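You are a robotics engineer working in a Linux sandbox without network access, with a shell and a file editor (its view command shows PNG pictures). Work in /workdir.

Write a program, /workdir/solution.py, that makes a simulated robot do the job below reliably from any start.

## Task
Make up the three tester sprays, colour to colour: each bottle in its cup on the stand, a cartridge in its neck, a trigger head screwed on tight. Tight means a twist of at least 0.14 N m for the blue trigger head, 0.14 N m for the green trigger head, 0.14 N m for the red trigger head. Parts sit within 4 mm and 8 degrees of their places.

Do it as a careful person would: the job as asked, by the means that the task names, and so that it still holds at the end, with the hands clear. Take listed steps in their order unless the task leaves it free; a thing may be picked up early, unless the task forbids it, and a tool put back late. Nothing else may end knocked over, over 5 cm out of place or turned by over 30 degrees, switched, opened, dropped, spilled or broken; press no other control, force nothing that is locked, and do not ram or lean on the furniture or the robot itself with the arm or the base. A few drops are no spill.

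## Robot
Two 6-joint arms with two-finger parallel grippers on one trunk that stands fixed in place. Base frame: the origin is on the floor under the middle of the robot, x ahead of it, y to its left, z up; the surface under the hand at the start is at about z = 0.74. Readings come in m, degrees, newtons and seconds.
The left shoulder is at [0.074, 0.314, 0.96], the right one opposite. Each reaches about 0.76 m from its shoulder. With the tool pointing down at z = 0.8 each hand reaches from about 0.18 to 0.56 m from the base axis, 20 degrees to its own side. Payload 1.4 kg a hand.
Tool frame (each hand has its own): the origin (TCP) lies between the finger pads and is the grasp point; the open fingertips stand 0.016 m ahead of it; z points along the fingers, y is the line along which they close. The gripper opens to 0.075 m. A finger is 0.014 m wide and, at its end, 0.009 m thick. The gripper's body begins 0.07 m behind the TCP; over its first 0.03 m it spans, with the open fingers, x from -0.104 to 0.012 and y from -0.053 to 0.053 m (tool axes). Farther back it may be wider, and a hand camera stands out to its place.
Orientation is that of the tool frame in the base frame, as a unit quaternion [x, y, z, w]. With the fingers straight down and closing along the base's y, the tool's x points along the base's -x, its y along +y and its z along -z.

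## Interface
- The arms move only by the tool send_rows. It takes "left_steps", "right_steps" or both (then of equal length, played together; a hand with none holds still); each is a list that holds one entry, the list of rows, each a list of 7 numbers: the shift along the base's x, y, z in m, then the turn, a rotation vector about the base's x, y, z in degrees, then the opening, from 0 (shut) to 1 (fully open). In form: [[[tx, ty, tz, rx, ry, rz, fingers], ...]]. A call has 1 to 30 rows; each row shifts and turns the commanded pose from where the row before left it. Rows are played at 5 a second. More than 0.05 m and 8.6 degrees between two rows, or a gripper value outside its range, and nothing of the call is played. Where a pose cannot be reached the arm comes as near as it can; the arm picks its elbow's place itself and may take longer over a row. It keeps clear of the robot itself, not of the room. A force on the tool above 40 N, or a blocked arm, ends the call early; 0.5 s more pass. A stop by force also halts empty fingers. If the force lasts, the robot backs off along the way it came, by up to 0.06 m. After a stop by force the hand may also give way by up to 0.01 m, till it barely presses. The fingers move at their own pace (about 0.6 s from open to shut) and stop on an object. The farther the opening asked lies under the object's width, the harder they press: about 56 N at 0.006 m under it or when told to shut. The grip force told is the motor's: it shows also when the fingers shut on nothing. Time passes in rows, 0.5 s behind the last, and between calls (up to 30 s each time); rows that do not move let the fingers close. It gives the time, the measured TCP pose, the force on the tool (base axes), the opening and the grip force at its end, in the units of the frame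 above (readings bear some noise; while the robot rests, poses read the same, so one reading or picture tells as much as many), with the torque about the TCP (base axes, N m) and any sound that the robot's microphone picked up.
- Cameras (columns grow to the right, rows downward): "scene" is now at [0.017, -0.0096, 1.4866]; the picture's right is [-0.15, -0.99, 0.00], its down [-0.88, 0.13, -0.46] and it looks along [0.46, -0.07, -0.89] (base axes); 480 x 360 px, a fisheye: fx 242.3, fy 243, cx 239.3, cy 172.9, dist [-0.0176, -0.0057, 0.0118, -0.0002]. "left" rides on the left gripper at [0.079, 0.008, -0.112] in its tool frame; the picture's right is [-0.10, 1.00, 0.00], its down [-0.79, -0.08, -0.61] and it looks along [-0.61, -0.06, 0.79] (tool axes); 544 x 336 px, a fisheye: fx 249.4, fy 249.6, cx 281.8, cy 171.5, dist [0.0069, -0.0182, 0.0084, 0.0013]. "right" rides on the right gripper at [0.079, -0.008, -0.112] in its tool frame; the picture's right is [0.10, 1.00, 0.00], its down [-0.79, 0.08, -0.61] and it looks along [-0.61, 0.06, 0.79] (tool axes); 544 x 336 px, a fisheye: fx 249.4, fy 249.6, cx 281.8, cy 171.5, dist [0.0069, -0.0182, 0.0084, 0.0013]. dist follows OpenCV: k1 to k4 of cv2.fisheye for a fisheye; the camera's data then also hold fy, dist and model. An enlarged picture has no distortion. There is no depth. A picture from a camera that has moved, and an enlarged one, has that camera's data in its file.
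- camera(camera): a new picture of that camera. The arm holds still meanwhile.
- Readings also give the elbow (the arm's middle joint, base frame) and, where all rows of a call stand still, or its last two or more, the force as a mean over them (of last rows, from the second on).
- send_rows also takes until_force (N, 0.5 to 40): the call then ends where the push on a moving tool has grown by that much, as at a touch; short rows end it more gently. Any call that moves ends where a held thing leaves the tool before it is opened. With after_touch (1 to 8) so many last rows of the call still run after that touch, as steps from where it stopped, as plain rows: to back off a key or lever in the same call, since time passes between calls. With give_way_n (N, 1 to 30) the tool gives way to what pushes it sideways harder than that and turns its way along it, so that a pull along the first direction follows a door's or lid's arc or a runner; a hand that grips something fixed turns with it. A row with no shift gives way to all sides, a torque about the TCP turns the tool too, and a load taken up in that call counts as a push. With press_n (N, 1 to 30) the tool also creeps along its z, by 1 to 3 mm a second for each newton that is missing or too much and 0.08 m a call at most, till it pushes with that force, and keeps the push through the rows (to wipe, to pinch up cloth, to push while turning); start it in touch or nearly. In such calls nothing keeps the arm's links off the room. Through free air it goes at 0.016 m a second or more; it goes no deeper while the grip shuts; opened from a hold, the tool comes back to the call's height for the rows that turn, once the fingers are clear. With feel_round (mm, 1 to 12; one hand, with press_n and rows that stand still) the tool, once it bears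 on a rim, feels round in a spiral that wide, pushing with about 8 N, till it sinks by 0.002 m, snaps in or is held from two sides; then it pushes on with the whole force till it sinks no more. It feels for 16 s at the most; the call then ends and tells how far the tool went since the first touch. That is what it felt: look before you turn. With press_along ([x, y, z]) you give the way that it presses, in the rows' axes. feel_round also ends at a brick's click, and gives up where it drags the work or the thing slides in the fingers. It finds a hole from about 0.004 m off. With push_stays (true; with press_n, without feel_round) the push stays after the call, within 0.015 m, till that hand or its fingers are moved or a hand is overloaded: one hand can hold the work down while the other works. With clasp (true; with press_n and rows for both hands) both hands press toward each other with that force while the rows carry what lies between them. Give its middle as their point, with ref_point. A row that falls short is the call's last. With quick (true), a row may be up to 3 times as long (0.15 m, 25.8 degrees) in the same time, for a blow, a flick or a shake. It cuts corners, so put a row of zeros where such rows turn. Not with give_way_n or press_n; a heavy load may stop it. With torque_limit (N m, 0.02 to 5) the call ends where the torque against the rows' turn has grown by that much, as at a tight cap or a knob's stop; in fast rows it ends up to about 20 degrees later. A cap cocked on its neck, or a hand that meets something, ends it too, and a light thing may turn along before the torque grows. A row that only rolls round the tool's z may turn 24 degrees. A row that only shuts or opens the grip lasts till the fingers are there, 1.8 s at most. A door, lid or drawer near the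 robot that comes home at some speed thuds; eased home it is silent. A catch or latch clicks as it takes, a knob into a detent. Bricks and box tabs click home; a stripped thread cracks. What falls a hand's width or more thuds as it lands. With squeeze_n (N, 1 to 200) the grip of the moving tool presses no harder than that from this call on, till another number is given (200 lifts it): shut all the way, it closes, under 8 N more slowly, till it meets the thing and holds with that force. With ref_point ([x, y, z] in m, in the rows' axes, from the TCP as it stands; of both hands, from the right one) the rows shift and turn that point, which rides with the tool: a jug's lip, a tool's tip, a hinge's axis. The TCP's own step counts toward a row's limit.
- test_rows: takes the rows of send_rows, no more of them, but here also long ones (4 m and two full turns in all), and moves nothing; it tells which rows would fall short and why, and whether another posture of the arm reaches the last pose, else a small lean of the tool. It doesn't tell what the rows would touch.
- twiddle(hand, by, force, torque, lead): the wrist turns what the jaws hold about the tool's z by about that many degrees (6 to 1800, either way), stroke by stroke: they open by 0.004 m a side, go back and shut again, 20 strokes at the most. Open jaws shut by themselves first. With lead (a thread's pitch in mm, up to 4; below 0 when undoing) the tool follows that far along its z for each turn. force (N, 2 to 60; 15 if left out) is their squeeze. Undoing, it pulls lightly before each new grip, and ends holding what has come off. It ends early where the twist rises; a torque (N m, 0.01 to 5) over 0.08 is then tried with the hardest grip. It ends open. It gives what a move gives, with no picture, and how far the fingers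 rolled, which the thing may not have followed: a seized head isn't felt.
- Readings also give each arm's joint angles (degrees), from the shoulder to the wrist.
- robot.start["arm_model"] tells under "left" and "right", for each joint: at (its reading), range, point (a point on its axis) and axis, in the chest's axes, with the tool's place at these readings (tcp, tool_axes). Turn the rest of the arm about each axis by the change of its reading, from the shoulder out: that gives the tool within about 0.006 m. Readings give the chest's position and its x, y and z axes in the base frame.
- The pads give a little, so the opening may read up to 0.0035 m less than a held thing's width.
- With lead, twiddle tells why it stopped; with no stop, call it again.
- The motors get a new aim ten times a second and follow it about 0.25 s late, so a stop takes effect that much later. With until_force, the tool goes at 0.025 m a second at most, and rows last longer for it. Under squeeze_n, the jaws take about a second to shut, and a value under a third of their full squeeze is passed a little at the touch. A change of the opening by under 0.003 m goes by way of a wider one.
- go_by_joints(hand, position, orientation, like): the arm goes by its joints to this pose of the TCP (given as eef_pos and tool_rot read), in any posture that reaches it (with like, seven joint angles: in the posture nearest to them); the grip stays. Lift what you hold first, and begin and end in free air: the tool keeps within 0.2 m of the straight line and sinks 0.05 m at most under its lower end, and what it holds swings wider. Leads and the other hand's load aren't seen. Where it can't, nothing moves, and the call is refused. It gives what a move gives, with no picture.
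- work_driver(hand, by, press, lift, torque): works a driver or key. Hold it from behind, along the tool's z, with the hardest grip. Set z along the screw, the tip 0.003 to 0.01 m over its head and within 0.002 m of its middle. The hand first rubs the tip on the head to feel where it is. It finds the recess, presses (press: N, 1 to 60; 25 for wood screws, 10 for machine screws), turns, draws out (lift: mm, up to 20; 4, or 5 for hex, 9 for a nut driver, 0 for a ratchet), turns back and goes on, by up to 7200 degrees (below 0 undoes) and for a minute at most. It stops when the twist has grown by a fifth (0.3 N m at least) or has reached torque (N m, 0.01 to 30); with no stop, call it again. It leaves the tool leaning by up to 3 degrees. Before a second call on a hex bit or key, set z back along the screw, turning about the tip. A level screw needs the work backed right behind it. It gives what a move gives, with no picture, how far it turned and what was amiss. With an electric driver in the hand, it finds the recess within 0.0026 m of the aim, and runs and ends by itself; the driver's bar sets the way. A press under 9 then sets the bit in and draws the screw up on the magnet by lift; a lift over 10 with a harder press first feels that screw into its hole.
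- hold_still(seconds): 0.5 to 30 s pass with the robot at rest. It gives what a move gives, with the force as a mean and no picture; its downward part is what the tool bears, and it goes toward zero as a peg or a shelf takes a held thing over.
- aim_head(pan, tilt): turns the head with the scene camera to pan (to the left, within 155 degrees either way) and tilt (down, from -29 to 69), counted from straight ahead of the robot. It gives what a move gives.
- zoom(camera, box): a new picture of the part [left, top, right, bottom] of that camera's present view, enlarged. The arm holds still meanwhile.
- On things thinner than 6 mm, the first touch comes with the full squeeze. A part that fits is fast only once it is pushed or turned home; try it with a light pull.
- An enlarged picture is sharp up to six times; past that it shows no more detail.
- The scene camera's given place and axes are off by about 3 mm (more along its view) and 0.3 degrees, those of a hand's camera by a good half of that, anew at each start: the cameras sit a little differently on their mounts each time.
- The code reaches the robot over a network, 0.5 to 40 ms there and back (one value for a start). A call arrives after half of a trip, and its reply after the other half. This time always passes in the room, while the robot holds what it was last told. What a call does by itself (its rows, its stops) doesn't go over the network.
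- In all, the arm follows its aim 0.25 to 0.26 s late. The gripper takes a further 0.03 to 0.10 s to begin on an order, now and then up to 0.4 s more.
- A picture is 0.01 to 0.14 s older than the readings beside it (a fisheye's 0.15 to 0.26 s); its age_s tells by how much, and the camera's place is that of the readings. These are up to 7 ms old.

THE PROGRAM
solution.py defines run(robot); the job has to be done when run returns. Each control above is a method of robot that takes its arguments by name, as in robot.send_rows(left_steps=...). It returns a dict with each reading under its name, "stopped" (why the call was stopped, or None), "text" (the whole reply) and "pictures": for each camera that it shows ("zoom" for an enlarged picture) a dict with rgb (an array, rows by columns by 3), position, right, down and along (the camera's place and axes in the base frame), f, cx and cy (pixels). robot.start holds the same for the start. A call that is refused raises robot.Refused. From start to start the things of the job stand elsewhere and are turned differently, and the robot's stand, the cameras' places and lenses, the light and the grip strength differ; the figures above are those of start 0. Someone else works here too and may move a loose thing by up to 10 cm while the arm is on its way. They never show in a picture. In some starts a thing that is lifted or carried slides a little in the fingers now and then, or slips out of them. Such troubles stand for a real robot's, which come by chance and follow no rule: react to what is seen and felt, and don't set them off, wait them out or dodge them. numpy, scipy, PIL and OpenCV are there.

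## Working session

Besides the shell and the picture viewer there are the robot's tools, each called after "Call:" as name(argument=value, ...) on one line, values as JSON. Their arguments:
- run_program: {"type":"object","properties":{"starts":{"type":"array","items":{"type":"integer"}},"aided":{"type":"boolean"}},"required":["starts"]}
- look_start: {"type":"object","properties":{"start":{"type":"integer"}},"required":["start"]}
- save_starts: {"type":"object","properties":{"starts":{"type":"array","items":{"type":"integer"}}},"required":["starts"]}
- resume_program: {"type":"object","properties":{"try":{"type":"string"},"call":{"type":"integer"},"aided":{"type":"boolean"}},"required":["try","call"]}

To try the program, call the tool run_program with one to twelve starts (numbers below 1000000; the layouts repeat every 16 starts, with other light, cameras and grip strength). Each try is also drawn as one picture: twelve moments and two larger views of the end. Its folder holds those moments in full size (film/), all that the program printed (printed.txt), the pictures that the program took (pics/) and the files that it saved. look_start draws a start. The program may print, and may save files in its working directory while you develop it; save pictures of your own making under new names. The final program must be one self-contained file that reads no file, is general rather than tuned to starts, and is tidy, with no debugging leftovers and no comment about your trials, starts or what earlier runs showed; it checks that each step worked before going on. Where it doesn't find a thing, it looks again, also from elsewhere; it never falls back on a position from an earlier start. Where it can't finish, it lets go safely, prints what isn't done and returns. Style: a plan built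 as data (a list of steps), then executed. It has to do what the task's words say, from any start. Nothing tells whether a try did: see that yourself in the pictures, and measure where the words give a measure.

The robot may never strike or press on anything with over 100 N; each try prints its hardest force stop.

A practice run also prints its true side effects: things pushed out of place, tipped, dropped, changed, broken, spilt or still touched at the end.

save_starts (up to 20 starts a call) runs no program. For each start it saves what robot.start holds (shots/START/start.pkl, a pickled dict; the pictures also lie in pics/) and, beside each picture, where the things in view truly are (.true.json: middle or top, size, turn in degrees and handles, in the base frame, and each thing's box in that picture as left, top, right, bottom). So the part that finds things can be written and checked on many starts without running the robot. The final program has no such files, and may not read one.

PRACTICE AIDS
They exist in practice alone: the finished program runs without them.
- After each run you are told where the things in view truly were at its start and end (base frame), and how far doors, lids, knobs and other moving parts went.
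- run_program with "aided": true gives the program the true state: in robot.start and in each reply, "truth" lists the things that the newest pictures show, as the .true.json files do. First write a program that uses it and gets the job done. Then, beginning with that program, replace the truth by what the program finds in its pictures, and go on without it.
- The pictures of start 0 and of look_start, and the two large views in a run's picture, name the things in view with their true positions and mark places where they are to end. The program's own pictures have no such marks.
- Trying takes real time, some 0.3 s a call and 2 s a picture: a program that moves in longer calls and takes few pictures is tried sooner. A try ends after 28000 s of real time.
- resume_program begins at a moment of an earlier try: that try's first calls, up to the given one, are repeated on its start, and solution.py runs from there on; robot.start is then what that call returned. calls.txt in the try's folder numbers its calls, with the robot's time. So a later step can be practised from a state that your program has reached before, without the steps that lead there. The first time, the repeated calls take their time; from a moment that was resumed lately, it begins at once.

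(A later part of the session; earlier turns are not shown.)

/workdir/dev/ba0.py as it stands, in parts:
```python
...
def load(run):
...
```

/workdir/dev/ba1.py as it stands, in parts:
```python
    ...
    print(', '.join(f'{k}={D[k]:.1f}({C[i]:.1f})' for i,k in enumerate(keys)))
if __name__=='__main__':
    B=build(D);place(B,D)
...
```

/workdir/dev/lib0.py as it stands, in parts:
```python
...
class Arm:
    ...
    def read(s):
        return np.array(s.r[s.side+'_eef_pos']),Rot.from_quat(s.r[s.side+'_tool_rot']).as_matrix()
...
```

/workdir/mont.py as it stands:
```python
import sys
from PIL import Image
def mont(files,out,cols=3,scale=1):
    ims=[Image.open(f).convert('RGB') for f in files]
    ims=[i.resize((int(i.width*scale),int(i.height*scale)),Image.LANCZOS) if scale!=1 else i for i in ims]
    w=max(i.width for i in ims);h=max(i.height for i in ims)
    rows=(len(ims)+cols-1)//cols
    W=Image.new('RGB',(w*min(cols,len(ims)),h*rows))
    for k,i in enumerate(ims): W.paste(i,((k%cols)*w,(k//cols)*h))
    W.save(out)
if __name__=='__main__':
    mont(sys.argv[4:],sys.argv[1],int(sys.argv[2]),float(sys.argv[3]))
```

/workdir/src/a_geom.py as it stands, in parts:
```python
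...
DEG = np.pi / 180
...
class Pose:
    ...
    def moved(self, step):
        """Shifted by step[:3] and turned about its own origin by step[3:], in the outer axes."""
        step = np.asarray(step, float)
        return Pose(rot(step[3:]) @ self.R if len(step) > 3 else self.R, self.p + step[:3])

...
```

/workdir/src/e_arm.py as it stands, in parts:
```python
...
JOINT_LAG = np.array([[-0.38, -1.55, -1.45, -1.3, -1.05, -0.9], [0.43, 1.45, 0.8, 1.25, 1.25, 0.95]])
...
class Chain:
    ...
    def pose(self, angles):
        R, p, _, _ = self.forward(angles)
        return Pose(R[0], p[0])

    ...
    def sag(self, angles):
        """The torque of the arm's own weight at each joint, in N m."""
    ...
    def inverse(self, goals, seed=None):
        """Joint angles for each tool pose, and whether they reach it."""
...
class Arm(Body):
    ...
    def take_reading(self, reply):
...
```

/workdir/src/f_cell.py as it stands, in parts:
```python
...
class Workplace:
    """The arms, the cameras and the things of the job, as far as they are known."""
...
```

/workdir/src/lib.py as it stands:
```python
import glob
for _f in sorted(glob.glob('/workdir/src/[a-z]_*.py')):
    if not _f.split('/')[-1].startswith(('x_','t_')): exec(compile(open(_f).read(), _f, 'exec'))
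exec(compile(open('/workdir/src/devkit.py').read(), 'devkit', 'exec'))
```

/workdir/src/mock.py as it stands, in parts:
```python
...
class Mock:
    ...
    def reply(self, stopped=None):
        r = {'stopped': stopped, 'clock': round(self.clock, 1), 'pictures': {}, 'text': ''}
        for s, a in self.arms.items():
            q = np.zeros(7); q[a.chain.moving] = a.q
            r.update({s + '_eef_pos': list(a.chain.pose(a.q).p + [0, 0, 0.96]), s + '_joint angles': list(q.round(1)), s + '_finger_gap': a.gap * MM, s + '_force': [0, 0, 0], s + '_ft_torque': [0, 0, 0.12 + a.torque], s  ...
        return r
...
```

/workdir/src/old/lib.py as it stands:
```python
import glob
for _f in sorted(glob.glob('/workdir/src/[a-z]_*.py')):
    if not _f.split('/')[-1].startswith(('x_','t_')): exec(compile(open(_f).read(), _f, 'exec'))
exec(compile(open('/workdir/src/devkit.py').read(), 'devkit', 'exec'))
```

View /workdir/runs/014_start3/film.png

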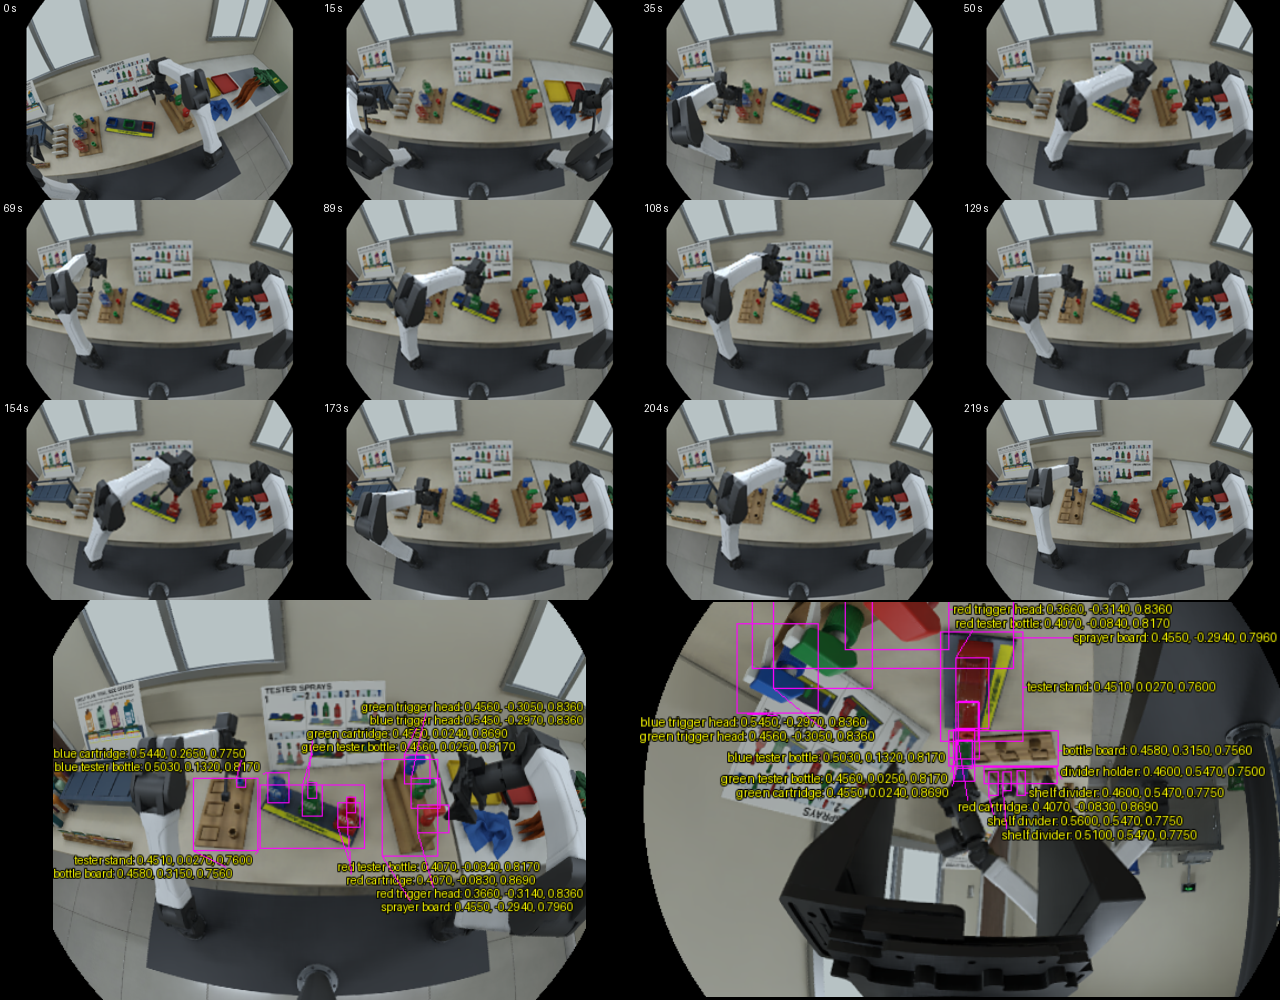

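```bash
cd /workdir; ls runs/014_start3/pics | tail -8; grep -v "MOVED shelf" runs/014_start0/printed.txt | grep -v creep | cut -c1-170 | sed -n '/STEP 6/,$p'
```

```text
195_left.json
195_left.png
203_left.json
203_left.png
204_right.json
204_right.png
205_scene.json
205_scene.png
STEP 6 transfer blue head clock 214.4 29.2 call 167
    grip blue head [  5.59  50.   -76.81  60.  ]
  look 39 right [] 416s
    confirm [('blue head', 96)]
    part moved by [ 2.66 -1.03  1.19  0.04 -0.01  0.34] [-4.  -0.6  0.3] dyaw -1 lean 0.4/0
    at grip [ 0.83  0.6   0.82 -0.18 -0.27 -0.31]
    gap 33.8 [ 2.01  0.82  0.74 -0.33 -0.36 -0.32] 56.5 [-1.   0.4 -0.7] dyaw -1 lean 0.4/0
    route 3 0
  look 40 right+leftZ [bhea:96 ghea:22] 438s
    confirm [('blue head', 96), ('stand', 89)]
    slid [ 0.32  0.13 -0.18 -0.03  1.12 -0.45] gap 33.8 [ 2.8 -1.5  0.1] dyaw -0 lean 2.0/2
  look 41 right+leftZ [bbot:69 bhea:93 ghea:30] 456s
    confirm [('blue head', 93), ('stand', 87)]
    slid [-0.16  0.05  0.12 -0.05 -0.11  0.12] gap 33.8 [ 1.9 -2.8 -1.5] dyaw -1 lean 0.2/0
    miss [-1.33  1.19  0.51] lean 0.2 sd [1.51 1.35 0.36]
  look 42 right+leftZ [bhea:95] 463s
    confirm [('blue head', 95), ('stand', 87)]
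    slid [-0.18  0.03  0.11 -0.07 -0.07  0.01] gap 33.8 [ 2.2 -2.1 -1.4] dyaw -0 lean 0.7/1
    miss [-0.09  0.42  0.59] lean 0.7 sd [1.39 1.25 0.35]
    sink 106 [-1.08 -0.87 -5.33 -0.64  0.42  0.06] [6.2, 6.1, 0.5] [ 3.  -1.9 -0.5] dyaw -0 lean 0.8/1
    sink -1.5 [-2.01  1.19  1.7  -0.21 -0.08  0.42] [0.4, 0.6, 2.1] [ 3.2  0.5 -2.8] dyaw 0 lean 0.9/1
    turned 55 of 55, all 55 [-0.48  0.38  1.25] [-4.5, -9.4, -0.8] 0.11 [-1.8  8.3 -1.1] dyaw 55 lean 0.2/2
  look 43 right+leftZ [rac:45] 493s
    confirm [('blue head', 95)]
    seen [  0.2   -0.01 125.48] lean 0.5 yaw 98.0 [-1.  -0.  -0.1] dyaw 0 lean 0.4/0
DONE True
STEP 7 tighten blue head clock 219.0 257.9 call 195
    stroke left 0 -1 18 done 55
  look 44 left [] 506s
    confirm [('blue head', 75)]
    at grip [ 0.56 -0.73  0.96 -0.01 -0.54 -0.02]
    gap 22.6 [ 1.06 -1.11  0.16  0.06 -0.58 -0.04] 56.1 [ 0.  -0.  -0.1] dyaw -1 lean 0.4/0
    turned 120 of 120, all 175 [ 2.53 -0.66 -0.01] [-9.0, 1.6, -3.2] 0.07 [15.  11.  -0.1] dyaw 119 lean 0.4/1
    stroke left 0 60 18 done 174
    route 3 4
  look 45 left [bbot:61] 534s
    confirm [('blue head', 97)]
    at grip [ 2.76  1.39  1.21  0.26 -0.3   0.22]
    gap 22.5 [ 3.26  1.09  1.16  0.2  -0.42  0.31] 55.4 [-2.4  0.6 -0.5] dyaw -1 lean 0.3/0
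    turned 185 of 185, all 360 [-1.44 -1.15 -0.56] [-7.8, 1.5, 0.8] 0.1 [-14.4 -19.4   0.5] dyaw -175 lean 0.3/0
    stroke left 0 54 18 done 359
    route 3 4
  look 46 left [] 566s
    confirm [('blue head', 94)]
    at grip [ 0.73 -0.47 -0.77  0.07  0.49 -0.16]
    gap 22.9 [ 1.22 -0.75 -0.74  0.06  0.27 -0.1 ] 55.6 [-2.5  0.6 -1.2] dyaw -0 lean 0.4/0
    turned 126 of 180, all 485 [ 0.17 -0.18 -1.35] [-6.8, 1.9, 0.3] 0.09 [ 1.5 19.6 -1.2] dyaw 126 lean 0.4/0
    turned 140 of 180, all 500 [ 1.23 -0.53 -1.11] [-7.5, 1.5, 0.7] 0.14 [ 3.5 20.6 -1.2] dyaw 141 lean 0.4/0
    turned 155 of 180, all 515 [ 0.49 -0.52 -0.84] [-6.2, 1.2, 0.1] 0.08 [ 6.5 20.6 -1.2] dyaw 156 lean 0.4/0
    turned 170 of 180, all 530 [ 0.16  0.13 -0.76] [-7.4, 1.9, -0.6] 0.23 [ 9.5 19.6 -1.2] dyaw 170 lean 0.4/0
    turned 174 of 180, all 534 [ 1.07 -0.06 -0.68] [-5.3, 1.2, 0.3] 0.25 [ 9.5 19.6 -1.2] dyaw 173 lean 0.4/1
    turned 178 of 180, all 537 [ 0.66  0.28 -0.85] [-6.9, 2.0, -0.3] 0.3 [10.5 18.6 -1.2] dyaw 177 lean 0.4/0
    turned 180 of 180, all 539 [ 1.16  0.21 -0.79] [-5.9, 0.9, 0.1] 0.31 [10.5 18.6 -1.2] dyaw 179 lean 0.4/1
    stroke left 0 55 28 done 538
    route 3 4
  look 47 left [bbot:58] 621s
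    confirm [('blue head', 93)]
    at grip [ 1.45 -0.34  1.67 -0.01 -0.06  0.23]
    gap 22.4 [ 2.32 -0.84  1.57 -0.18 -0.21  0.26] 55.8 [-3.4  0.7 -0.6] dyaw -1 lean 0.3/1
   ! stopped in row 4 (left hand): the torque grew by the amount asked; the commanded pose is now the measured one
    turned 9 of 170, all 547 [0. 0. 0.] [-3.0, 2.8, -1.1] 0.16 [ 0.6 -2.3 -0.6] dyaw 8 lean 0.3/1
   ! stopped in row 3 (left hand): the torque grew by the amount asked; the commanded pose is now the measured one
    turned 11 of 170, all 548 [0. 0. 0.] [-2.4, 2.6, -1.2] 0.04 [ 0.6 -2.3 -0.6] dyaw 7 lean 0.3/1
   ! stopped in row 3 (left hand): the torque grew by the amount asked; the commanded pose is now the measured one
    turned 11 of 170, all 549 [0. 0. 0.] [-2.6, 2.4, 0.2] 0.16 [ 0.6 -3.3 -0.6] dyaw 8 lean 0.3/1
   ! stopped in row 3 (left hand): the torque grew by the amount asked; the commanded pose is now the measured one
    turned 12 of 170, all 549 [0. 0. 0.] [-0.5, 1.0, 1.8] 0.3 [-0.4 -3.3 -0.6] dyaw 8 lean 0.3/1
   ! stopped in row 2 (left hand): the torque grew by the amount asked; the commanded pose is now the measured one
    turned 11 of 170, all 549 [0. 0. 0.] [0.4, 0.4, 2.0] 0.29 [-0.4 -3.3 -0.6] dyaw 8 lean 0.3/1
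   ! stopped in row 2 (left hand): the torque grew by the amount asked; the commanded pose is now the measured one
    turned 11 of 170, all 549 [0. 0. 0.] [-0.6, 0.2, 1.6] 0.3 [-0.4 -2.3 -0.6] dyaw 8 lean 0.3/0
    turned 16 of 170, all 554 [-0.08  2.06  1.88] [0.0, -1.4, 7.9] 0.91 [-0.4 -2.3 -0.6] dyaw 8 lean 0.3/0
  look 48 left+rightZ [gbot:65] 657s
    confirm [('blue head', 94)]
    seen [  0.22   0.25 121.31] lean 0.2 yaw -26.8 [-1.1  0.5 -0.1] dyaw 0 lean 0.5/0
DONE True
STEP 8 transfer green head clock 344.0 264.0 call 239
    grip green head [ 11.53  45.   -85.82  50.  ]
  look 49 right [] 672s
    confirm [('green head', 98)]
    part moved by [ 0.02 -2.64  2.6   0.6   0.37  0.25] [-1.4 -0.6  0.3] dyaw -1 lean 0.3/0
    at grip [-0.54 -0.26  0.08  0.97  1.47 -0.97]
    gap 34.2 [ 0.25 -0.14  0.21  0.97  1.22 -1.03] 55.8 [ 2.6  0.4 -0.7] dyaw -4 lean 0.3/0
  look 50 right+leftZ [rac:50 ghea:78 rhea:15] 697s
    confirm [('green head', 78), ('stand', 95)]
    slid [ 0.3   0.29  0.49 -0.52  0.67  0.07] gap 34.2 [ 2.2 -2.7  0.6] dyaw -4 lean 1.8/2
  look 51 right+leftZ [rac:52 ghea:77 rhea:11] 712s
    confirm [('green head', 77), ('stand', 92)]
    slid [-0.42  0.09  0.11 -0.11 -0.86  0.12] gap 34.2 [-0.4 -1.2 -1.1] dyaw -3 lean 0.2/1
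    miss [-4.53  1.53 -1.81] lean 0.2 sd [1.32 1.75 0.34]
  look 52 right+leftZ [rac:52 ghea:77 rhea:6] 728s
    confirm [('green head', 77), ('stand', 91)]
    slid [-0.15  0.05  0.26 -0.11 -0.08  0.01] gap 34.2 [-0.7 -0.9 -0.5] dyaw -4 lean 0.6/1
    miss [-0.91  1.33 -1.15] lean 0.6 sd [1.15 1.53 0.3 ]
  look 53 right+leftZ [rac:52 bcup:38 ghea:77 rhea:11] 741s
    confirm [('green head', 77), ('stand', 93)]
    slid [-0.04  0.02  0.04 -0.03 -0.01  0.01] gap 34.2 [-0.5 -0.7 -0.2] dyaw -4 lean 1.0/2
    miss [-1.23 -0.97 -2.8 ] lean 1.0 sd [1.05 1.42 0.3 ]
  look 54 right+leftZ [rac:51 bcup:41 ghea:77 rhea:12] 756s
    confirm [('green head', 77), ('stand', 93)]
    slid [-0.09  0.02  0.11 -0.03 -0.02 -0.  ] gap 34.2 [-0.2 -1.1 -0.7] dyaw -4 lean 0.5/1
    miss [-0.04  1.16 -1.39] lean 0.5 sd [0.98 1.34 0.28]
    sink 106 [-0.24  0.04  1.4  -0.04  0.16  0.07] [5.9, 4.5, 2.0] [ 0.4 -1.6  1.1] dyaw -4 lean 0.6/2
    sink -1.5 [-0.21  0.95  2.48 -0.04 -0.39  0.41] [0.9, 1.0, 2.6] [ 2.7  1.4 -0.2] dyaw -4 lean 0.8/2
    turned 70 of 70, all 70 [1.62 2.23 3.76] [-4.3, -7.5, -1.1] 0.07 [-6.  10.1 -0.2] dyaw 67 lean 0.2/1
  look 55 right+leftZ [rac:61 bbot:63] 788s
    confirm [('green head', 90)]
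    seen [  0.25   0.29 125.47] lean 0.1 yaw 91.9 [-1.1 -0.9 -0.3] dyaw -0 lean 0.4/0
DONE True
STEP 9 tighten green head clock 350.0 405.9 call 284
    stroke left 0 -15 18 done 71
  look 56 left [] 801s
    confirm [('green head', 70)]
    at grip [-0.44 -1.35  1.23 -0.42  0.2  -0.18]
    gap 22.7 [-0.05 -1.55  0.88 -0.5   0.1  -0.18] 56.0 [-1.   0.1 -0.3] dyaw 2 lean 0.4/0
    turned 110 of 110, all 180 [ 0.24  1.09 -1.08] [-7.5, 4.4, 0.1] 0.1 [17.   5.1  0.7] dyaw 112 lean 0.4/0
    stroke left 0 55 18 done 180
    route 3 0
  look 57 left [] 829s
    confirm [('green head', 78)]
    at grip [ 0.16 -0.92 -5.66 -0.07  0.52 -0.3 ]
    gap 22.7 [ 0.67 -1.4  -5.44 -0.1   0.29 -0.36] 55.9 [-2.6 -1.  -0.5] dyaw -0 lean 0.5/0
    turned 180 of 180, all 360 [ 0.38 -0.33 -1.61] [-8.0, 3.8, -3.9] 0.11 [-16.6 -18.   -4.5] dyaw 180 lean 0.5/0
    stroke left 0 53 18 done 360
    route 3 4
  look 58 left [bcup:67] 863s
    confirm [('green head', 94)]
    at grip [-0.94 -2.03 -4.06 -0.03  0.24 -0.11]
    gap 22.9 [-0.84 -2.41 -4.03 -0.14  0.12 -0.14] 56.0 [-2.2 -0.8 -0.9] dyaw 0 lean 0.4/0
    turned 125 of 180, all 485 [-0.5   1.01 -2.13] [-6.9, 4.1, -3.9] 0.13 [ 0.8 20.2 -3.9] dyaw 125 lean 0.4/0
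    turned 140 of 180, all 500 [-0.34  0.63 -1.8 ] [-6.5, 4.0, -3.7] 0.12 [ 3.8 20.2 -3.9] dyaw 140 lean 0.4/0
    turned 155 of 180, all 515 [-0.8   0.61 -1.78] [-7.1, 4.6, -2.5] 0.09 [ 6.8 20.2 -3.9] dyaw 155 lean 0.4/0
    turned 169 of 180, all 529 [ 0.    0.51 -1.53] [-7.7, 4.4, -4.2] 0.29 [ 8.8 19.2 -3.9] dyaw 169 lean 0.4/1
    turned 173 of 180, all 533 [-0.02  1.03 -1.55] [-7.7, 4.3, -3.6] 0.28 [ 9.8 19.2 -3.9] dyaw 173 lean 0.4/0
    turned 177 of 180, all 537 [ 0.39  0.73 -1.39] [-7.7, 4.6, -4.2] 0.33 [ 9.8 18.2 -3.9] dyaw 177 lean 0.4/0
    turned 180 of 180, all 540 [ 0.45  0.75 -1.36] [-7.6, 3.9, -3.5] 0.29 [10.8 18.2 -3.9] dyaw 179 lean 0.4/0
    stroke left 0 55 18 done 539
    route 3 4
  look 59 left [] 912s
    confirm [('green head', 90)]
    at grip [ 0.41 -0.61 -4.46  0.21  0.27  0.02]
    gap 22.8 [ 0.28 -1.   -4.08 -0.11  0.17  0.06] 55.9 [-2.3 -0.7 -0.8] dyaw -0 lean 0.5/0
   ! stopped in row 4 (left hand): the torque grew by the amount asked; the commanded pose is now the measured one
    turned 8 of 185, all 547 [0. 0. 0.] [-2.2, 2.6, 0.3] 0.16 [-1.3 -2.7 -0.8] dyaw 7 lean 0.5/1
   ! stopped in row 3 (left hand): the torque grew by the amount asked; the commanded pose is now the measured one
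    turned 9 of 185, all 548 [0. 0. 0.] [0.2, 1.0, -0.3] 0.17 [-1.3 -2.7 -1.8] dyaw 7 lean 0.5/1
   ! stopped in row 4 (left hand): the torque grew by the amount asked; the commanded pose is now the measured one
    turned 10 of 185, all 548 [0. 0. 0.] [-1.4, 1.9, 1.0] 0.16 [-1.3 -2.7 -1.8] dyaw 7 lean 0.5/1
   ! stopped in row 4 (left hand): the torque grew by the amount asked; the commanded pose is now the measured one
    turned 10 of 185, all 549 [0. 0. 0.] [-0.4, 1.0, -0.1] 0.27 [-1.3 -2.7 -1.8] dyaw 7 lean 0.5/1
    turned 14 of 185, all 553 [-1.06  2.21 -4.99] [-7.6, 5.8, 0.5] 0.75 [-1.3 -2.7 -1.8] dyaw 7 lean 0.5/0
  look 60 left+rightZ [bcup:66] 936s
    confirm [('green head', 81)]
    seen [  0.04   0.37 121.36] lean 0.0 yaw -24.5 [-2.5 -0.5 -0.4] dyaw -0 lean 0.3/0
DONE True
STEP 10 transfer red head clock 488.2 411.9 call 325
    grip red head [ 16.57  30.   -76.58  40.  ]
  look 61 right [] 947s
    confirm [('red head', 96)]
    part moved by [0.01 0.5  1.14 0.23 0.21 0.79] [-0.8  0.2  0.2] dyaw 0 lean 0.3/0
    at grip [ 0.97  0.31 -0.43 -0.09  1.22 -0.46]
    gap 34.2 [ 1.28  0.22 -0.52 -0.16  1.11 -0.53] 56.4 [ 3.2  1.2 -0.8] dyaw -3 lean 0.3/0
  look 62 right+leftZ [rac:45 bcup:55 rhea:97] 966s
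    confirm [('red head', 97), ('stand', 89)]
    slid [ 1.05  0.46  0.65 -0.52 -0.32  0.19] gap 34.0 [ 0.2 -2.   0.8] dyaw -4 lean 1.7/2
  look 63 right+leftZ [rac:48 rhea:88] 979s
    confirm [('red head', 88), ('stand', 90)]
    slid [-0.01  0.09 -0.27 -0.24 -0.4   0.03] gap 34.0 [-2.  -2.1 -0.3] dyaw -3 lean 1.7/2
    miss [-5.55 -3.07 -2.72] lean 1.7 sd [1.3  1.38 0.38]
  look 64 right+leftZ [rac:44 bcup:61 rhea:96] 991s
    confirm [('red head', 96), ('stand', 89)]
    slid [-0.14  0.05 -0.19 -0.2  -0.26  0.02] gap 34.0 [-1.7 -1.3 -0.3] dyaw -3 lean 1.3/2
    miss [-2.75 -2.03 -0.82] lean 1.3 sd [1.16 1.21 0.3 ]
  look 65 right+leftZ [rac:41 bcup:66 rhea:98] 1002s
    confirm [('red head', 98), ('stand', 89)]
    slid [-0.07  0.02 -0.03 -0.1  -0.05 -0.  ] gap 34.0 [-1.8 -0.8 -0.2] dyaw -3 lean 1.2/2
    miss [-2.85 -1.45 -0.73] lean 1.2 sd [1.05 1.1  0.27]
  look 66 right+leftZ [rac:45 bcup:63 rhea:100] 1013s
    confirm [('red head', 100), ('stand', 90)]
    slid [ 0.01  0.01  0.16 -0.03  0.16 -0.03] gap 34.0 [-1.9 -0.8 -0.4] dyaw -3 lean 2.2/3
    miss [-2.27 -4.69  0.26] lean 2.2 sd [0.97 1.04 0.26]
    sink 106 [-3.03 -1.75 12.42  0.63 -1.23  0.34] [3.8, 1.5, 3.7] [-1.  -1.6 -0.9] dyaw -3 lean 1.7/2
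  look 67 right+leftZ [rac:40 bcup:40 rhea:82] 1025s
    confirm [('red head', 82), ('stand', 87)]
    slid [-0.01  0.01 -0.08 -0.03  0.11 -0.03] gap 34.0 [2.6 0.3 3.6] dyaw -3 lean 0.2/2
  look 68 right+leftZ [rac:40 bcup:66 rhea:94] 1037s
    confirm [('red head', 94), ('stand', 88)]
    slid [ 0.11  0.02 -0.11 -0.01 -0.05 -0.03] gap 33.9 [-0.9 -1.6 -0.1] dyaw -3 lean 2.2/3
    miss [-6.6  -5.79 -4.34] lean 2.2 sd [0.95 0.99 0.29]
  look 69 right+leftZ [rac:40 bcup:63 rhea:98] 1047s
    confirm [('red head', 98), ('stand', 89)]
    slid [-0.07  0.   -0.06 -0.01 -0.11 -0.  ] gap 33.9 [-1.4 -1.3 -0.2] dyaw -3 lean 0.9/2
    miss [-3.86 -3.05  0.31] lean 0.9 sd [0.89 0.96 0.26]
  look 70 right+leftZ [rac:42 rhea:98] 1057s
    confirm [('red head', 98), ('stand', 88)]
    slid [-0.01 -0.   -0.01 -0.01 -0.04 -0.02] gap 33.9 [-1.  -0.6 -0.6] dyaw -3 lean 0.5/1
    miss [-1.95 -1.97 -0.19] lean 0.5 sd [0.86 0.93 0.25]
  look 71 right+leftZ [rac:43 gcup:67 rhea:98] 1068s
    confirm [('red head', 98), ('stand', 87)]
    slid [ 0.01 -0.01  0.01 -0.    0.03 -0.04] gap 33.9 [-1.9 -1.  -0.5] dyaw -3 lean 0.5/1
    miss [-1.88 -2.39 -0.1 ] lean 0.5 sd [0.84 0.91 0.24]
    sink 106 [-0.19 -0.24 12.8   0.9  -1.31 -0.1 ] [4.5, 2.8, 6.6] [-1.4 -1.4 -1.2] dyaw -3 lean 1.2/1
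  look 72 right+leftZ [rac:42 bcup:55 rhea:82] 1081s
    confirm [('red head', 82), ('stand', 86)]
    slid [-0.03 -0.01  0.09  0.01  0.13 -0.03] gap 33.9 [2.8 0.8 2.9] dyaw -3 lean 0.4/2
  look 73 right+leftZ [rac:46 bcup:68 rhea:96] 1093s
    confirm [('red head', 96), ('stand', 88)]
    slid [ 0.11  0.01 -0.03  0.01  0.11 -0.03] gap 33.9 [-1.5 -0.7 -0.7] dyaw -2 lean 2.1/3
    miss [-6.13 -5.83 -2.98] lean 2.1 sd [0.85 0.91 0.26]
  look 74 right+leftZ [rac:43 bcup:63 rhea:96] 1106s
    confirm [('red head', 96), ('stand', 88)]
    slid [-0.04 -0.   -0.11 -0.   -0.03 -0.01] gap 33.9 [-1.6 -0.8 -0.9] dyaw -2 lean 1.2/2
    miss [-3.42 -3.94 -0.4 ] lean 1.2 sd [0.84 0.89 0.26]
  look 75 right+leftZ [rac:43 bcup:68 rhea:98] 1116s
    confirm [('red head', 98), ('stand', 88)]
    slid [ 0.   -0.   -0.01  0.   -0.04 -0.01] gap 33.9 [-1.9 -0.8 -0. ] dyaw -2 lean 1.1/2
    miss [-2.6  -3.82 -0.54] lean 1.1 sd [0.83 0.88 0.25]
  look 76 right+leftZ [rac:42 bcup:68 rhea:98] 1127s
    confirm [('red head', 98), ('stand', 89)]
    slid [-0.01 -0.   -0.    0.01 -0.01 -0.  ] gap 33.9 [-1.9 -1.1 -0.1] dyaw -2 lean 1.0/2
    miss [-2.55 -4.04 -0.55] lean 1.0 sd [0.83 0.88 0.24]
    sink 106 [-0.4  -0.55 12.42  0.81 -1.29 -0.02] [3.5, 3.5, 6.8] [-1.7 -1.6 -0.7] dyaw -2 lean 0.6/1
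TROUBLE the red head does not go into the red bottle
real time 1138 {'send_rows': 760, 'camera': 161, 'zoom': 112} cpu 106
```

```bash
cd /workdir; r=runs/014_start3; python3 mont.py /tmp/a.png 2 1.3 $r/look031.jpg $r/look037.jpg $(ls $r/pics/*left.png | tail -1) $(ls $r/pics/*right.png | tail -1)
```

```text
(no output)
```

View /tmp/a.png

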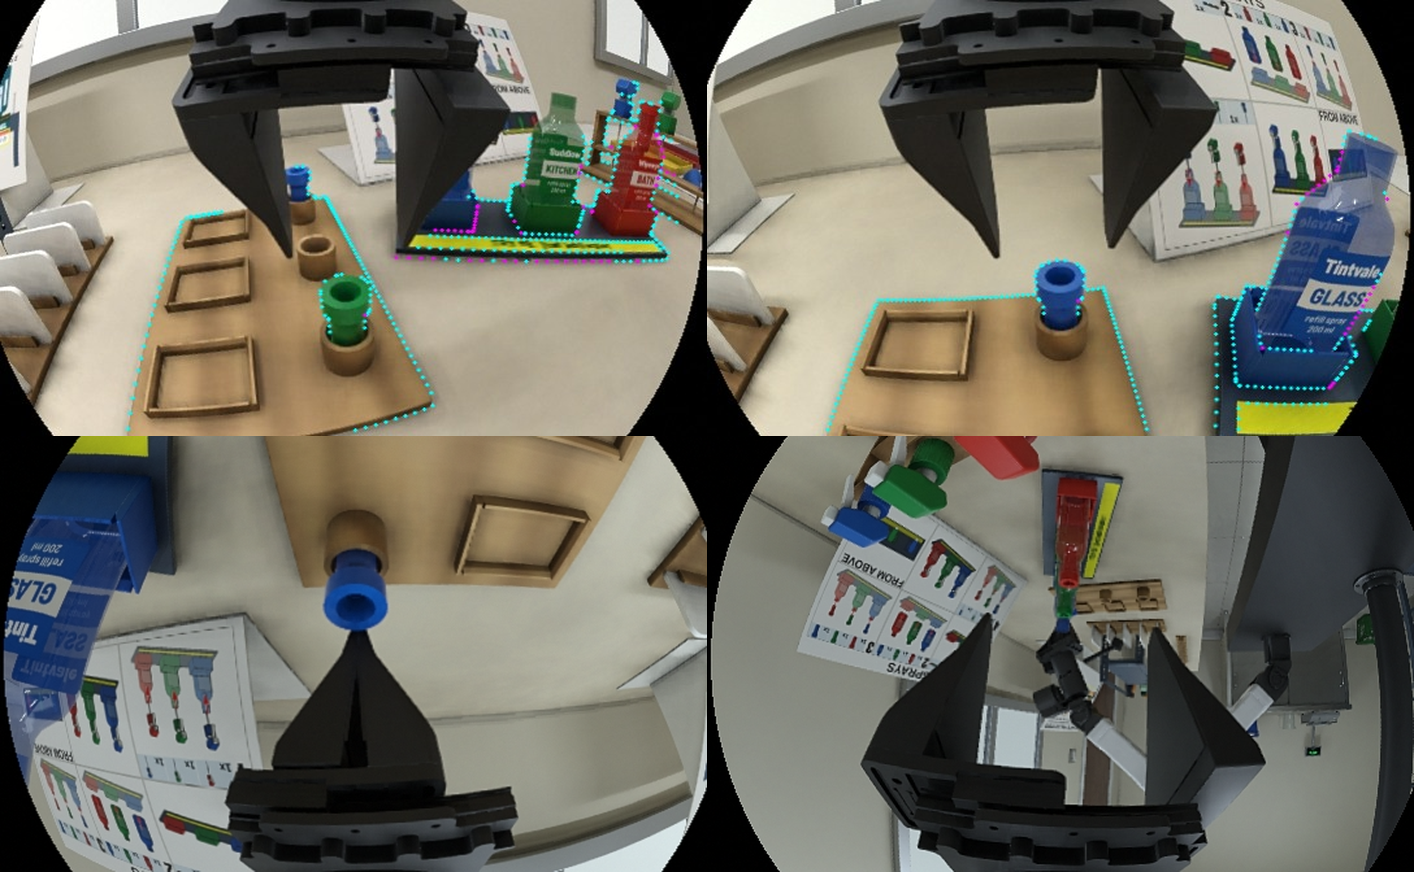

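```bash
cd /workdir/src; cat t_lag3.py; grep -v "MOVED shelf" ../runs/014_start0/printed.txt | cut -c1-150 | sed -n '/STEP 10/,$p' | grep -E "creep|miss|sink" | head -40
```

```text
exec(open('/workdir/src/lib.py').read())
sys.path.insert(0,'../dev');from show import plot,grid
def collect(run,side,frozen=None):
    st,log=pickle.load(open(f'../runs/{run}/log.pkl','rb'))
    class R: start=st
    a=(thaw(None,frozen) if frozen else Workplace(R)).arms[side];ch=a.chain
    q=a.sent;cmd=ch.pose(q);D=[];prev=a.angles;play=a.angles.copy();way=np.zeros(6);run_=np.zeros(6)
    for i,(n,kw,r) in enumerate(log):
        if n=='send_rows' and side+'_steps' in kw:
            rows=np.array(kw[side+'_steps'][0]);run_[:]=0
            for w in rows:
                cmd=cmd.moved(w[:6]*np.repeat([1,DEG],3));q=ch.inverse([cmd],q)[0][0]
                new=np.clip(play,q-JOINT_LAG[1],q-JOINT_LAG[0]);d=new-play;play=new
                run_=np.where(d*run_<0,d,run_+d)
            a.take_reading(r);play=a.angles.copy()
            if abs(r[side+'_force'][2])<4.5: D.append(np.r_[run_,q-a.angles,ch.sag(a.angles)])
    return np.array(D)
S=[(collect('007_start4','left'),(0,0,255)),(np.r_[collect('007_start4','right'),collect('009_start4','right','../runs/007_start4/cell.pkl')],(255,0,0))]
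grid([plot([(D[m,12+j]+(j==0)*np.random.rand(m.sum()),D[m,6+j],c) for D,c in S for m in [np.abs(D[:,j])>0.8]],yr=(-3,3),title='J%d lag vs sag'%(j+1),size=(420,360)) for j in range(6)],3,'/tmp/a.png')
         creep [ 0.91  2.43 -0.11 -0.98 -2.05  0.12]
         creep [-0.56  1.14  0.69 -0.3  -1.49  0.67]
         creep [-0.97 -0.31  0.43  0.09 -1.22  0.46]
         creep [ 1.4   9.87  1.29  2.78 -0.67  0.22]
         creep [ 1.86  4.54 -1.09  1.57 -0.4  -0.25]
         creep [ 1.4   2.85 -0.99  1.44 -0.23 -0.4 ]
         creep [ 2.59  3.49  1.61  1.61 -0.45 -0.43]
    miss [-5.55 -3.07 -2.72] lean 1.7 sd [1.3  1.38 0.38]
         creep [ 1.24  7.95  2.51  2.66 -0.64  0.09]
         creep [ 1.77  5.64  0.05  2.07 -0.51 -0.34]
         creep [ 2.34  3.53 -0.85  1.53 -0.35 -0.55]
         creep [ 1.98  3.19 -0.85  1.52 -0.27 -0.57]
    miss [-2.75 -2.03 -0.82] lean 1.3 sd [1.16 1.21 0.3 ]
         creep [ 2.66  1.93  0.75  1.26 -0.35 -0.75]
         creep [ 2.56  2.78  0.81  1.33 -0.28 -0.78]
         creep [ 2.58  2.61  0.81  1.3  -0.25 -0.8 ]
         creep [ 2.7   2.62  0.81  1.3  -0.26 -0.8 ]
    miss [-2.85 -1.45 -0.73] lean 1.2 sd [1.05 1.1  0.27]
         creep [ 1.28  9.46  1.54  2.69 -0.56  0.2 ]
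         creep [ 1.64  5.41 -0.21  2.04 -0.36 -0.2 ]
         creep [ 1.75  5.3  -0.21  2.04 -0.36 -0.22]
         creep [ 1.87  5.31 -0.21  2.05 -0.37 -0.23]
    miss [-2.27 -4.69  0.26] lean 2.2 sd [0.97 1.04 0.26]
    sink 106 [-3.03 -1.75 12.42  0.63 -1.23  0.34] [3.8, 1.5, 3.7] [-1.  -1.6 -0.9] dyaw -3 lean 1.7/2
         creep [ 4.68  5.59  1.13  2.43 -0.56  0.18]
         creep [ 1.74  5.4   1.32  1.82 -0.49  0.5 ]
         creep [ 0.69  3.89  0.8   1.09 -0.47  0.52]
         creep [ 1.14  3.68  1.31  1.08 -0.5   0.47]
    miss [-6.6  -5.79 -4.34] lean 2.2 sd [0.95 0.99 0.29]
         creep [ 6.49  5.68  4.21  1.66 -1.42  0.19]
         creep [ 6.75  5.44  3.33  1.27 -1.37  0.2 ]
         creep [ 4.35  4.11  0.19  0.78 -0.72  0.23]
         creep [ 4.02  3.81  0.09  0.73 -0.65  0.22]
    miss [-3.86 -3.05  0.31] lean 0.9 sd [0.89 0.96 0.26]
         creep [ 3.79  2.99 -0.35  0.65 -0.57  0.13]
         creep [ 3.29  2.98  0.33  0.56 -0.32  0.12]
         creep [ 3.16  2.76  0.34  0.51 -0.3   0.12]
         creep [ 3.12  2.84  0.34  0.5  -0.28  0.13]
    miss [-1.95 -1.97 -0.19] lean 0.5 sd [0.86 0.93 0.25]
         creep [ 1.94  1.94  0.17  0.41 -0.17  0.14]
```

View /workdir/runs/014_start0/film.png

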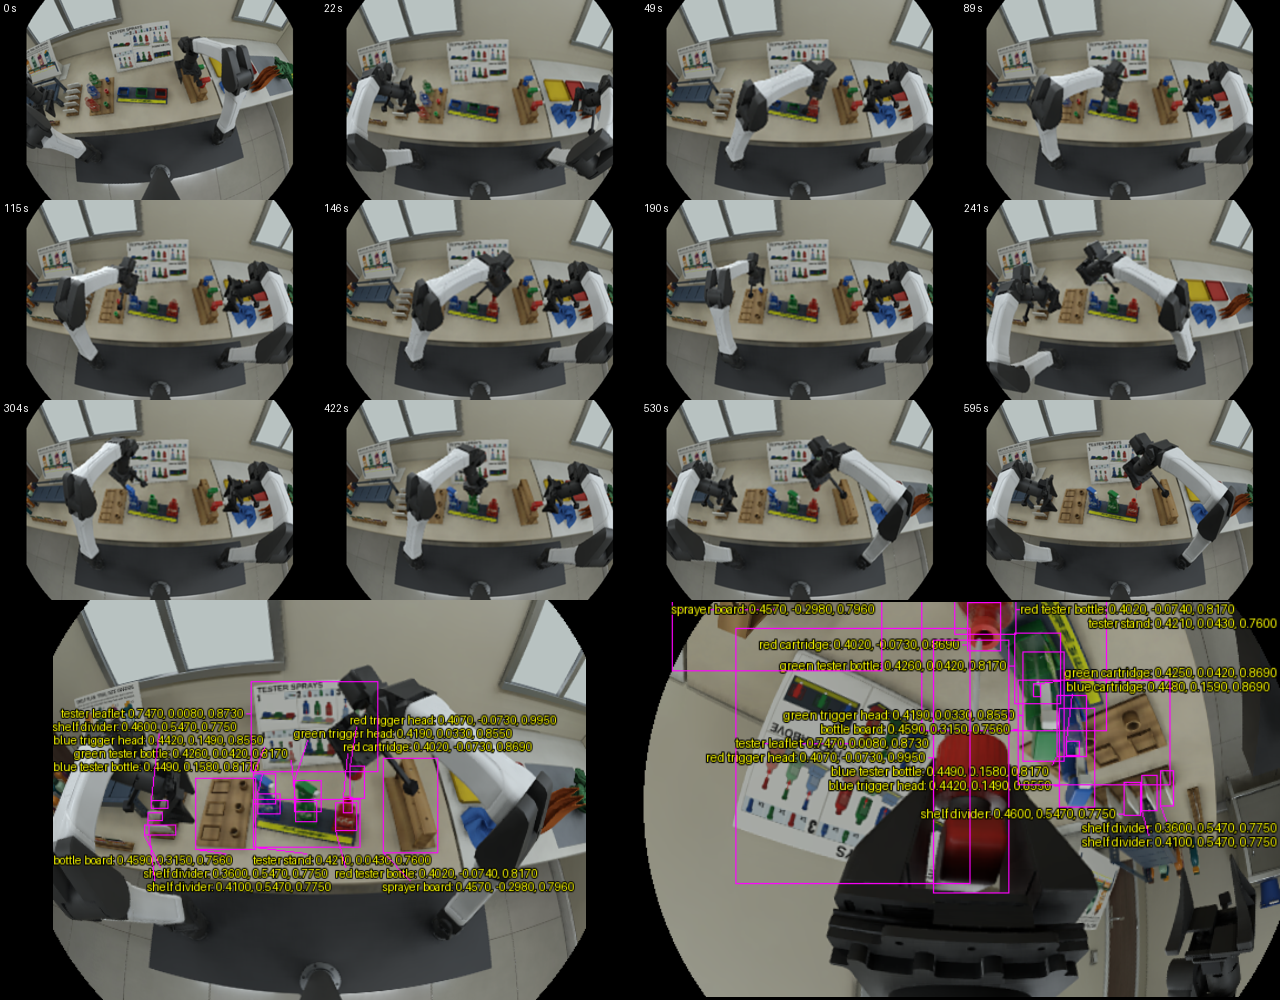

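```bash
cd /workdir/src; cat > t_lag4.py <<'E'
exec(open('/workdir/src/lib.py').read())
sys.path.insert(0,'../dev');from show import plot,grid
def collect(run,side):
    st,log=pickle.load(open(f'../runs/{run}/log.pkl','rb'))
    class R: start=st
    a=Workplace(R).arms[side];ch=a.chain
    q=a.sent;cmd=ch.pose(q);D=[];play=a.angles.copy();run_=np.zeros(6)
    for i,(n,kw,r) in enumerate(log):
        if n=='send_rows' and side+'_steps' in kw:
            rows=np.array(kw[side+'_steps'][0]);run_[:]=0;q0=q.copy();a0=a.angles.copy()
            for w in rows:
                cmd=cmd.moved(w[:6]*np.repeat([1,DEG],3));q=ch.inverse([cmd],q)[0][0]
                new=np.clip(play,q-JOINT_LAG[1],q-JOINT_LAG[0]);d=new-play;play=new
                run_=np.where(d*run_<0,d,run_+d)
            a.take_reading(r);play=a.angles.copy()
            D.append(dict(i=i,n=len(rows),run=run_.copy(),lag=q-a.angles,sag=ch.sag(a.angles),dq=q-q0,da=a.angles-a0,q=a.angles.copy(),f=r[side+'_force'],stop=r['stopped'],gap=a.gap,z=r[side+'_eef_pos'][2]))
            if r['stopped']: q=a.angles.copy();cmd=ch.pose(q)
    return D
if __name__=='__main__':
    D=collect(sys.argv[1],sys.argv[2])
    np.set_printoptions(formatter={'float':lambda x:'%5.2f'%x})
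    for d in D:
        if int(sys.argv[3])<=d['i']<=int(sys.argv[4]): print(d['i'],d['n'],'dq',d['dq'],'da',d['da'],'lag',d['lag'])
    print(d['q'],d['sag'])
E
python3 t_lag4.py 014_start0 right 326 375
```

```text
326 22 dq [22.87 12.39  3.66 -22.41 70.30 152.84] da [20.89 15.04  1.17 -19.18 65.85 148.10] lag [ 1.03 -0.44  0.55 -0.67  2.29  2.10]
328 9 dq [ 0.11  8.46 11.33 -12.67  1.59 15.54] da [-0.47  7.97  9.51 -10.35  1.33 15.41] lag [ 1.61  0.05  2.36 -3.00  2.55  2.24]
329 2 dq [ 0.77  0.00  0.20 -0.12  0.76  0.90] da [ 0.62  0.29 -0.02 -0.11  0.79  1.30] lag [ 1.76 -0.24  2.58 -3.01  2.52  1.83]
330 2 dq [ 0.42  0.00 -0.10  0.13  0.44  0.17] da [ 0.48 -0.05  0.07 -0.09  0.42  0.30] lag [ 1.70 -0.19  2.41 -2.79  2.54  1.70]
331 1 dq [ 0.00  0.00  0.00  0.00  0.00  0.00] da [ 0.02  0.01  0.02 -0.09  0.09  0.10] lag [ 1.68 -0.20  2.39 -2.70  2.46  1.61]
332 10 dq [-2.83 -13.12 -16.62 16.97 -6.50 -24.52] da [-1.45 -9.82 -15.62 15.80 -3.93 -22.40] lag [ 0.29 -3.50  1.39 -1.53 -0.12 -0.51]
333 17 dq [26.64 18.52 -36.66  4.18 -31.07 -68.86] da [27.08 15.05 -35.99  3.46 -27.89 -68.50] lag [-0.15 -0.03  0.71 -0.81 -3.30 -0.87]
336 8 dq [ 0.34 -5.57 17.25 -14.34  0.26 -0.12] da [ 0.25 -2.66 15.19 -11.26  0.22 -0.50] lag [-0.06 -2.94  2.76 -3.88 -3.26 -0.49]
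337 2 dq [-0.00 -0.23 -0.13 -0.04 -0.86 -0.00] da [-0.00 -0.62  0.45 -0.71 -1.00 -0.00] lag [-0.06 -2.56  2.19 -3.22 -3.12 -0.49]
338 2 dq [ 0.00 -0.00  0.31 -0.46 -0.19  0.00] da [ 0.15 -0.01  0.10 -0.29 -0.02  0.01] lag [-0.21 -2.55  2.40 -3.38 -3.30 -0.49]
339 2 dq [-0.00 -0.04  0.28 -0.12  0.18 -0.00] da [ 0.04 -0.02  0.54 -0.25  0.03 -0.01] lag [-0.25 -2.57  2.14 -3.25 -3.14 -0.49]
340 2 dq [ 0.00 -0.17  0.08 -0.21  0.05  0.00] da [-0.01 -0.14  0.04 -0.14  0.00 -0.00] lag [-0.24 -2.61  2.19 -3.32 -3.10 -0.48]
343 7 dq [ 0.01  0.77 -1.28  0.93  1.19  0.14] da [-0.02  1.21 -1.67  1.12  1.27  0.21] lag [-0.21 -3.04  2.58 -3.52 -3.18 -0.56]
344 2 dq [-0.00 -0.38  0.02 -0.20 -0.68 -0.00] da [-0.03 -0.35 -0.02 -0.05 -0.59 -0.20] lag [-0.18 -3.08  2.62 -3.67 -3.27 -0.35]
345 2 dq [ 0.00 -0.12  0.07 -0.06 -0.21 -0.00] da [ 0.02 -0.43  0.45 -0.43 -0.41  0.00] lag [-0.20 -2.76  2.24 -3.29 -3.07 -0.36]
346 2 dq [-0.00  0.00  0.26 -0.32 -0.05  0.00] da [ 0.03  0.01  0.01 -0.09  0.03 -0.01] lag [-0.23 -2.77  2.49 -3.53 -3.15 -0.35]
347 2 dq [ 0.00 -0.01  0.15 -0.03  0.04 -0.00] da [ 0.02 -0.07  0.45 -0.27 -0.01  0.00] lag [-0.26 -2.71  2.19 -3.28 -3.10 -0.35]
350 2 dq [-0.00 -0.09  0.10 -0.02  0.19  0.00] da [ 0.01  0.00  0.01  0.01 -0.00  0.00] lag [-0.26 -2.81  2.28 -3.32 -2.91 -0.35]
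351 2 dq [ 0.00 -0.05  0.05 -0.08 -0.08 -0.00] da [ 0.02 -0.06  0.09 -0.08 -0.01  0.00] lag [-0.28 -2.81  2.25 -3.31 -2.99 -0.35]
352 2 dq [-0.00 -0.04  0.03 -0.06  0.02  0.00] da [ 0.01 -0.01  0.01  0.01 -0.00  0.00] lag [-0.29 -2.84  2.27 -3.38 -2.97 -0.35]
353 2 dq [ 0.00 -0.04  0.03  0.00  0.01 -0.00] da [ 0.00  0.00  0.00  0.00  0.00  0.00] lag [-0.29 -2.88  2.30 -3.38 -2.96 -0.35]
356 7 dq [ 0.09  0.93 -0.98  1.14  1.12  0.23] da [-0.11  0.87 -1.18  1.37  1.40  0.40] lag [-0.08 -2.82  2.50 -3.61 -3.24 -0.52]
357 2 dq [-0.00 -0.24  0.08 -0.22 -0.83 -0.00] da [ 0.18 -0.26  0.05 -0.31 -0.49 -0.00] lag [-0.26 -2.80  2.52 -3.52 -3.58 -0.52]
358 2 dq [-0.00 -0.10  0.14 -0.16  0.12  0.00] da [ 0.02 -0.00  0.00  0.00 -0.01  0.00] lag [-0.28 -2.90  2.66 -3.69 -3.45 -0.52]
359 2 dq [ 0.00 -0.10  0.00  0.00  0.02 -0.00] da [ 0.01 -0.01  0.01  0.01 -0.00  0.00] lag [-0.29 -2.99  2.66 -3.70 -3.43 -0.52]
360 2 dq [ 0.00 -0.10  0.00  0.00  0.01 -0.00] da [ 0.02 -0.03  0.02 -0.02 -0.01  0.00] lag [-0.30 -3.06  2.64 -3.68 -3.41 -0.52]
363 4 dq [ 0.01 -0.62  4.73 -3.50  0.58  0.01] da [ 0.07 -2.44  5.21 -4.06  0.01 -0.30] lag [-0.36 -1.23  2.16 -3.11 -2.84 -0.21]
364 4 dq [-0.02  5.23 -11.08 10.48 -0.01 -0.02] da [-0.01  3.31 -8.49  7.40  0.00 -0.00] lag [-0.37  0.69 -0.43 -0.04 -2.85 -0.23]
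365 3 dq [-0.88  1.98 -12.06  8.60 -1.52  1.90] da [-0.35  2.74 -13.72  9.65 -1.12  0.80] lag [-0.91 -0.07  1.23 -1.09 -3.25  0.87]
368 8 dq [ 0.06 -6.17 18.78 -14.83  1.58 -0.08] da [ 0.54 -3.79 17.91 -12.49  1.72 -0.11] lag [-1.39 -2.45  2.10 -3.43 -3.39  0.90]
369 2 dq [-0.52 -0.09  0.10 -0.44 -0.60  0.01] da [-0.56 -0.01  0.15 -0.55 -0.52  0.01] lag [-1.34 -2.53  2.05 -3.33 -3.47  0.91]
370 2 dq [-0.15 -0.19  0.14 -0.23 -0.26  0.00] da [-0.35 -0.20  0.24 -0.46 -0.68 -0.01] lag [-1.14 -2.51  1.96 -3.10 -3.06  0.92]
371 2 dq [-0.00 -0.16  0.16 -0.25 -0.35 -0.00] da [ 0.05 -0.05  0.17 -0.10 -0.02  0.01] lag [-1.18 -2.62  1.94 -3.24 -3.39  0.91]
372 2 dq [-0.00 -0.17  0.10 -0.08  0.05  0.00] da [-0.05 -0.00  0.01  0.01 -0.08 -0.00] lag [-1.14 -2.79  2.03 -3.33 -3.25  0.92]
375 2 dq [-0.13 -0.34 -0.00 -0.47 -0.04 -0.00] da [-0.12 -0.18  0.06 -0.05 -0.33  0.01] lag [-1.14 -2.94  1.98 -3.75 -2.96  0.91]
[31.72 15.09 77.10 61.31 84.99 -8.40] [ 0.00  7.95  5.79  0.94  0.03 -0.00]
```

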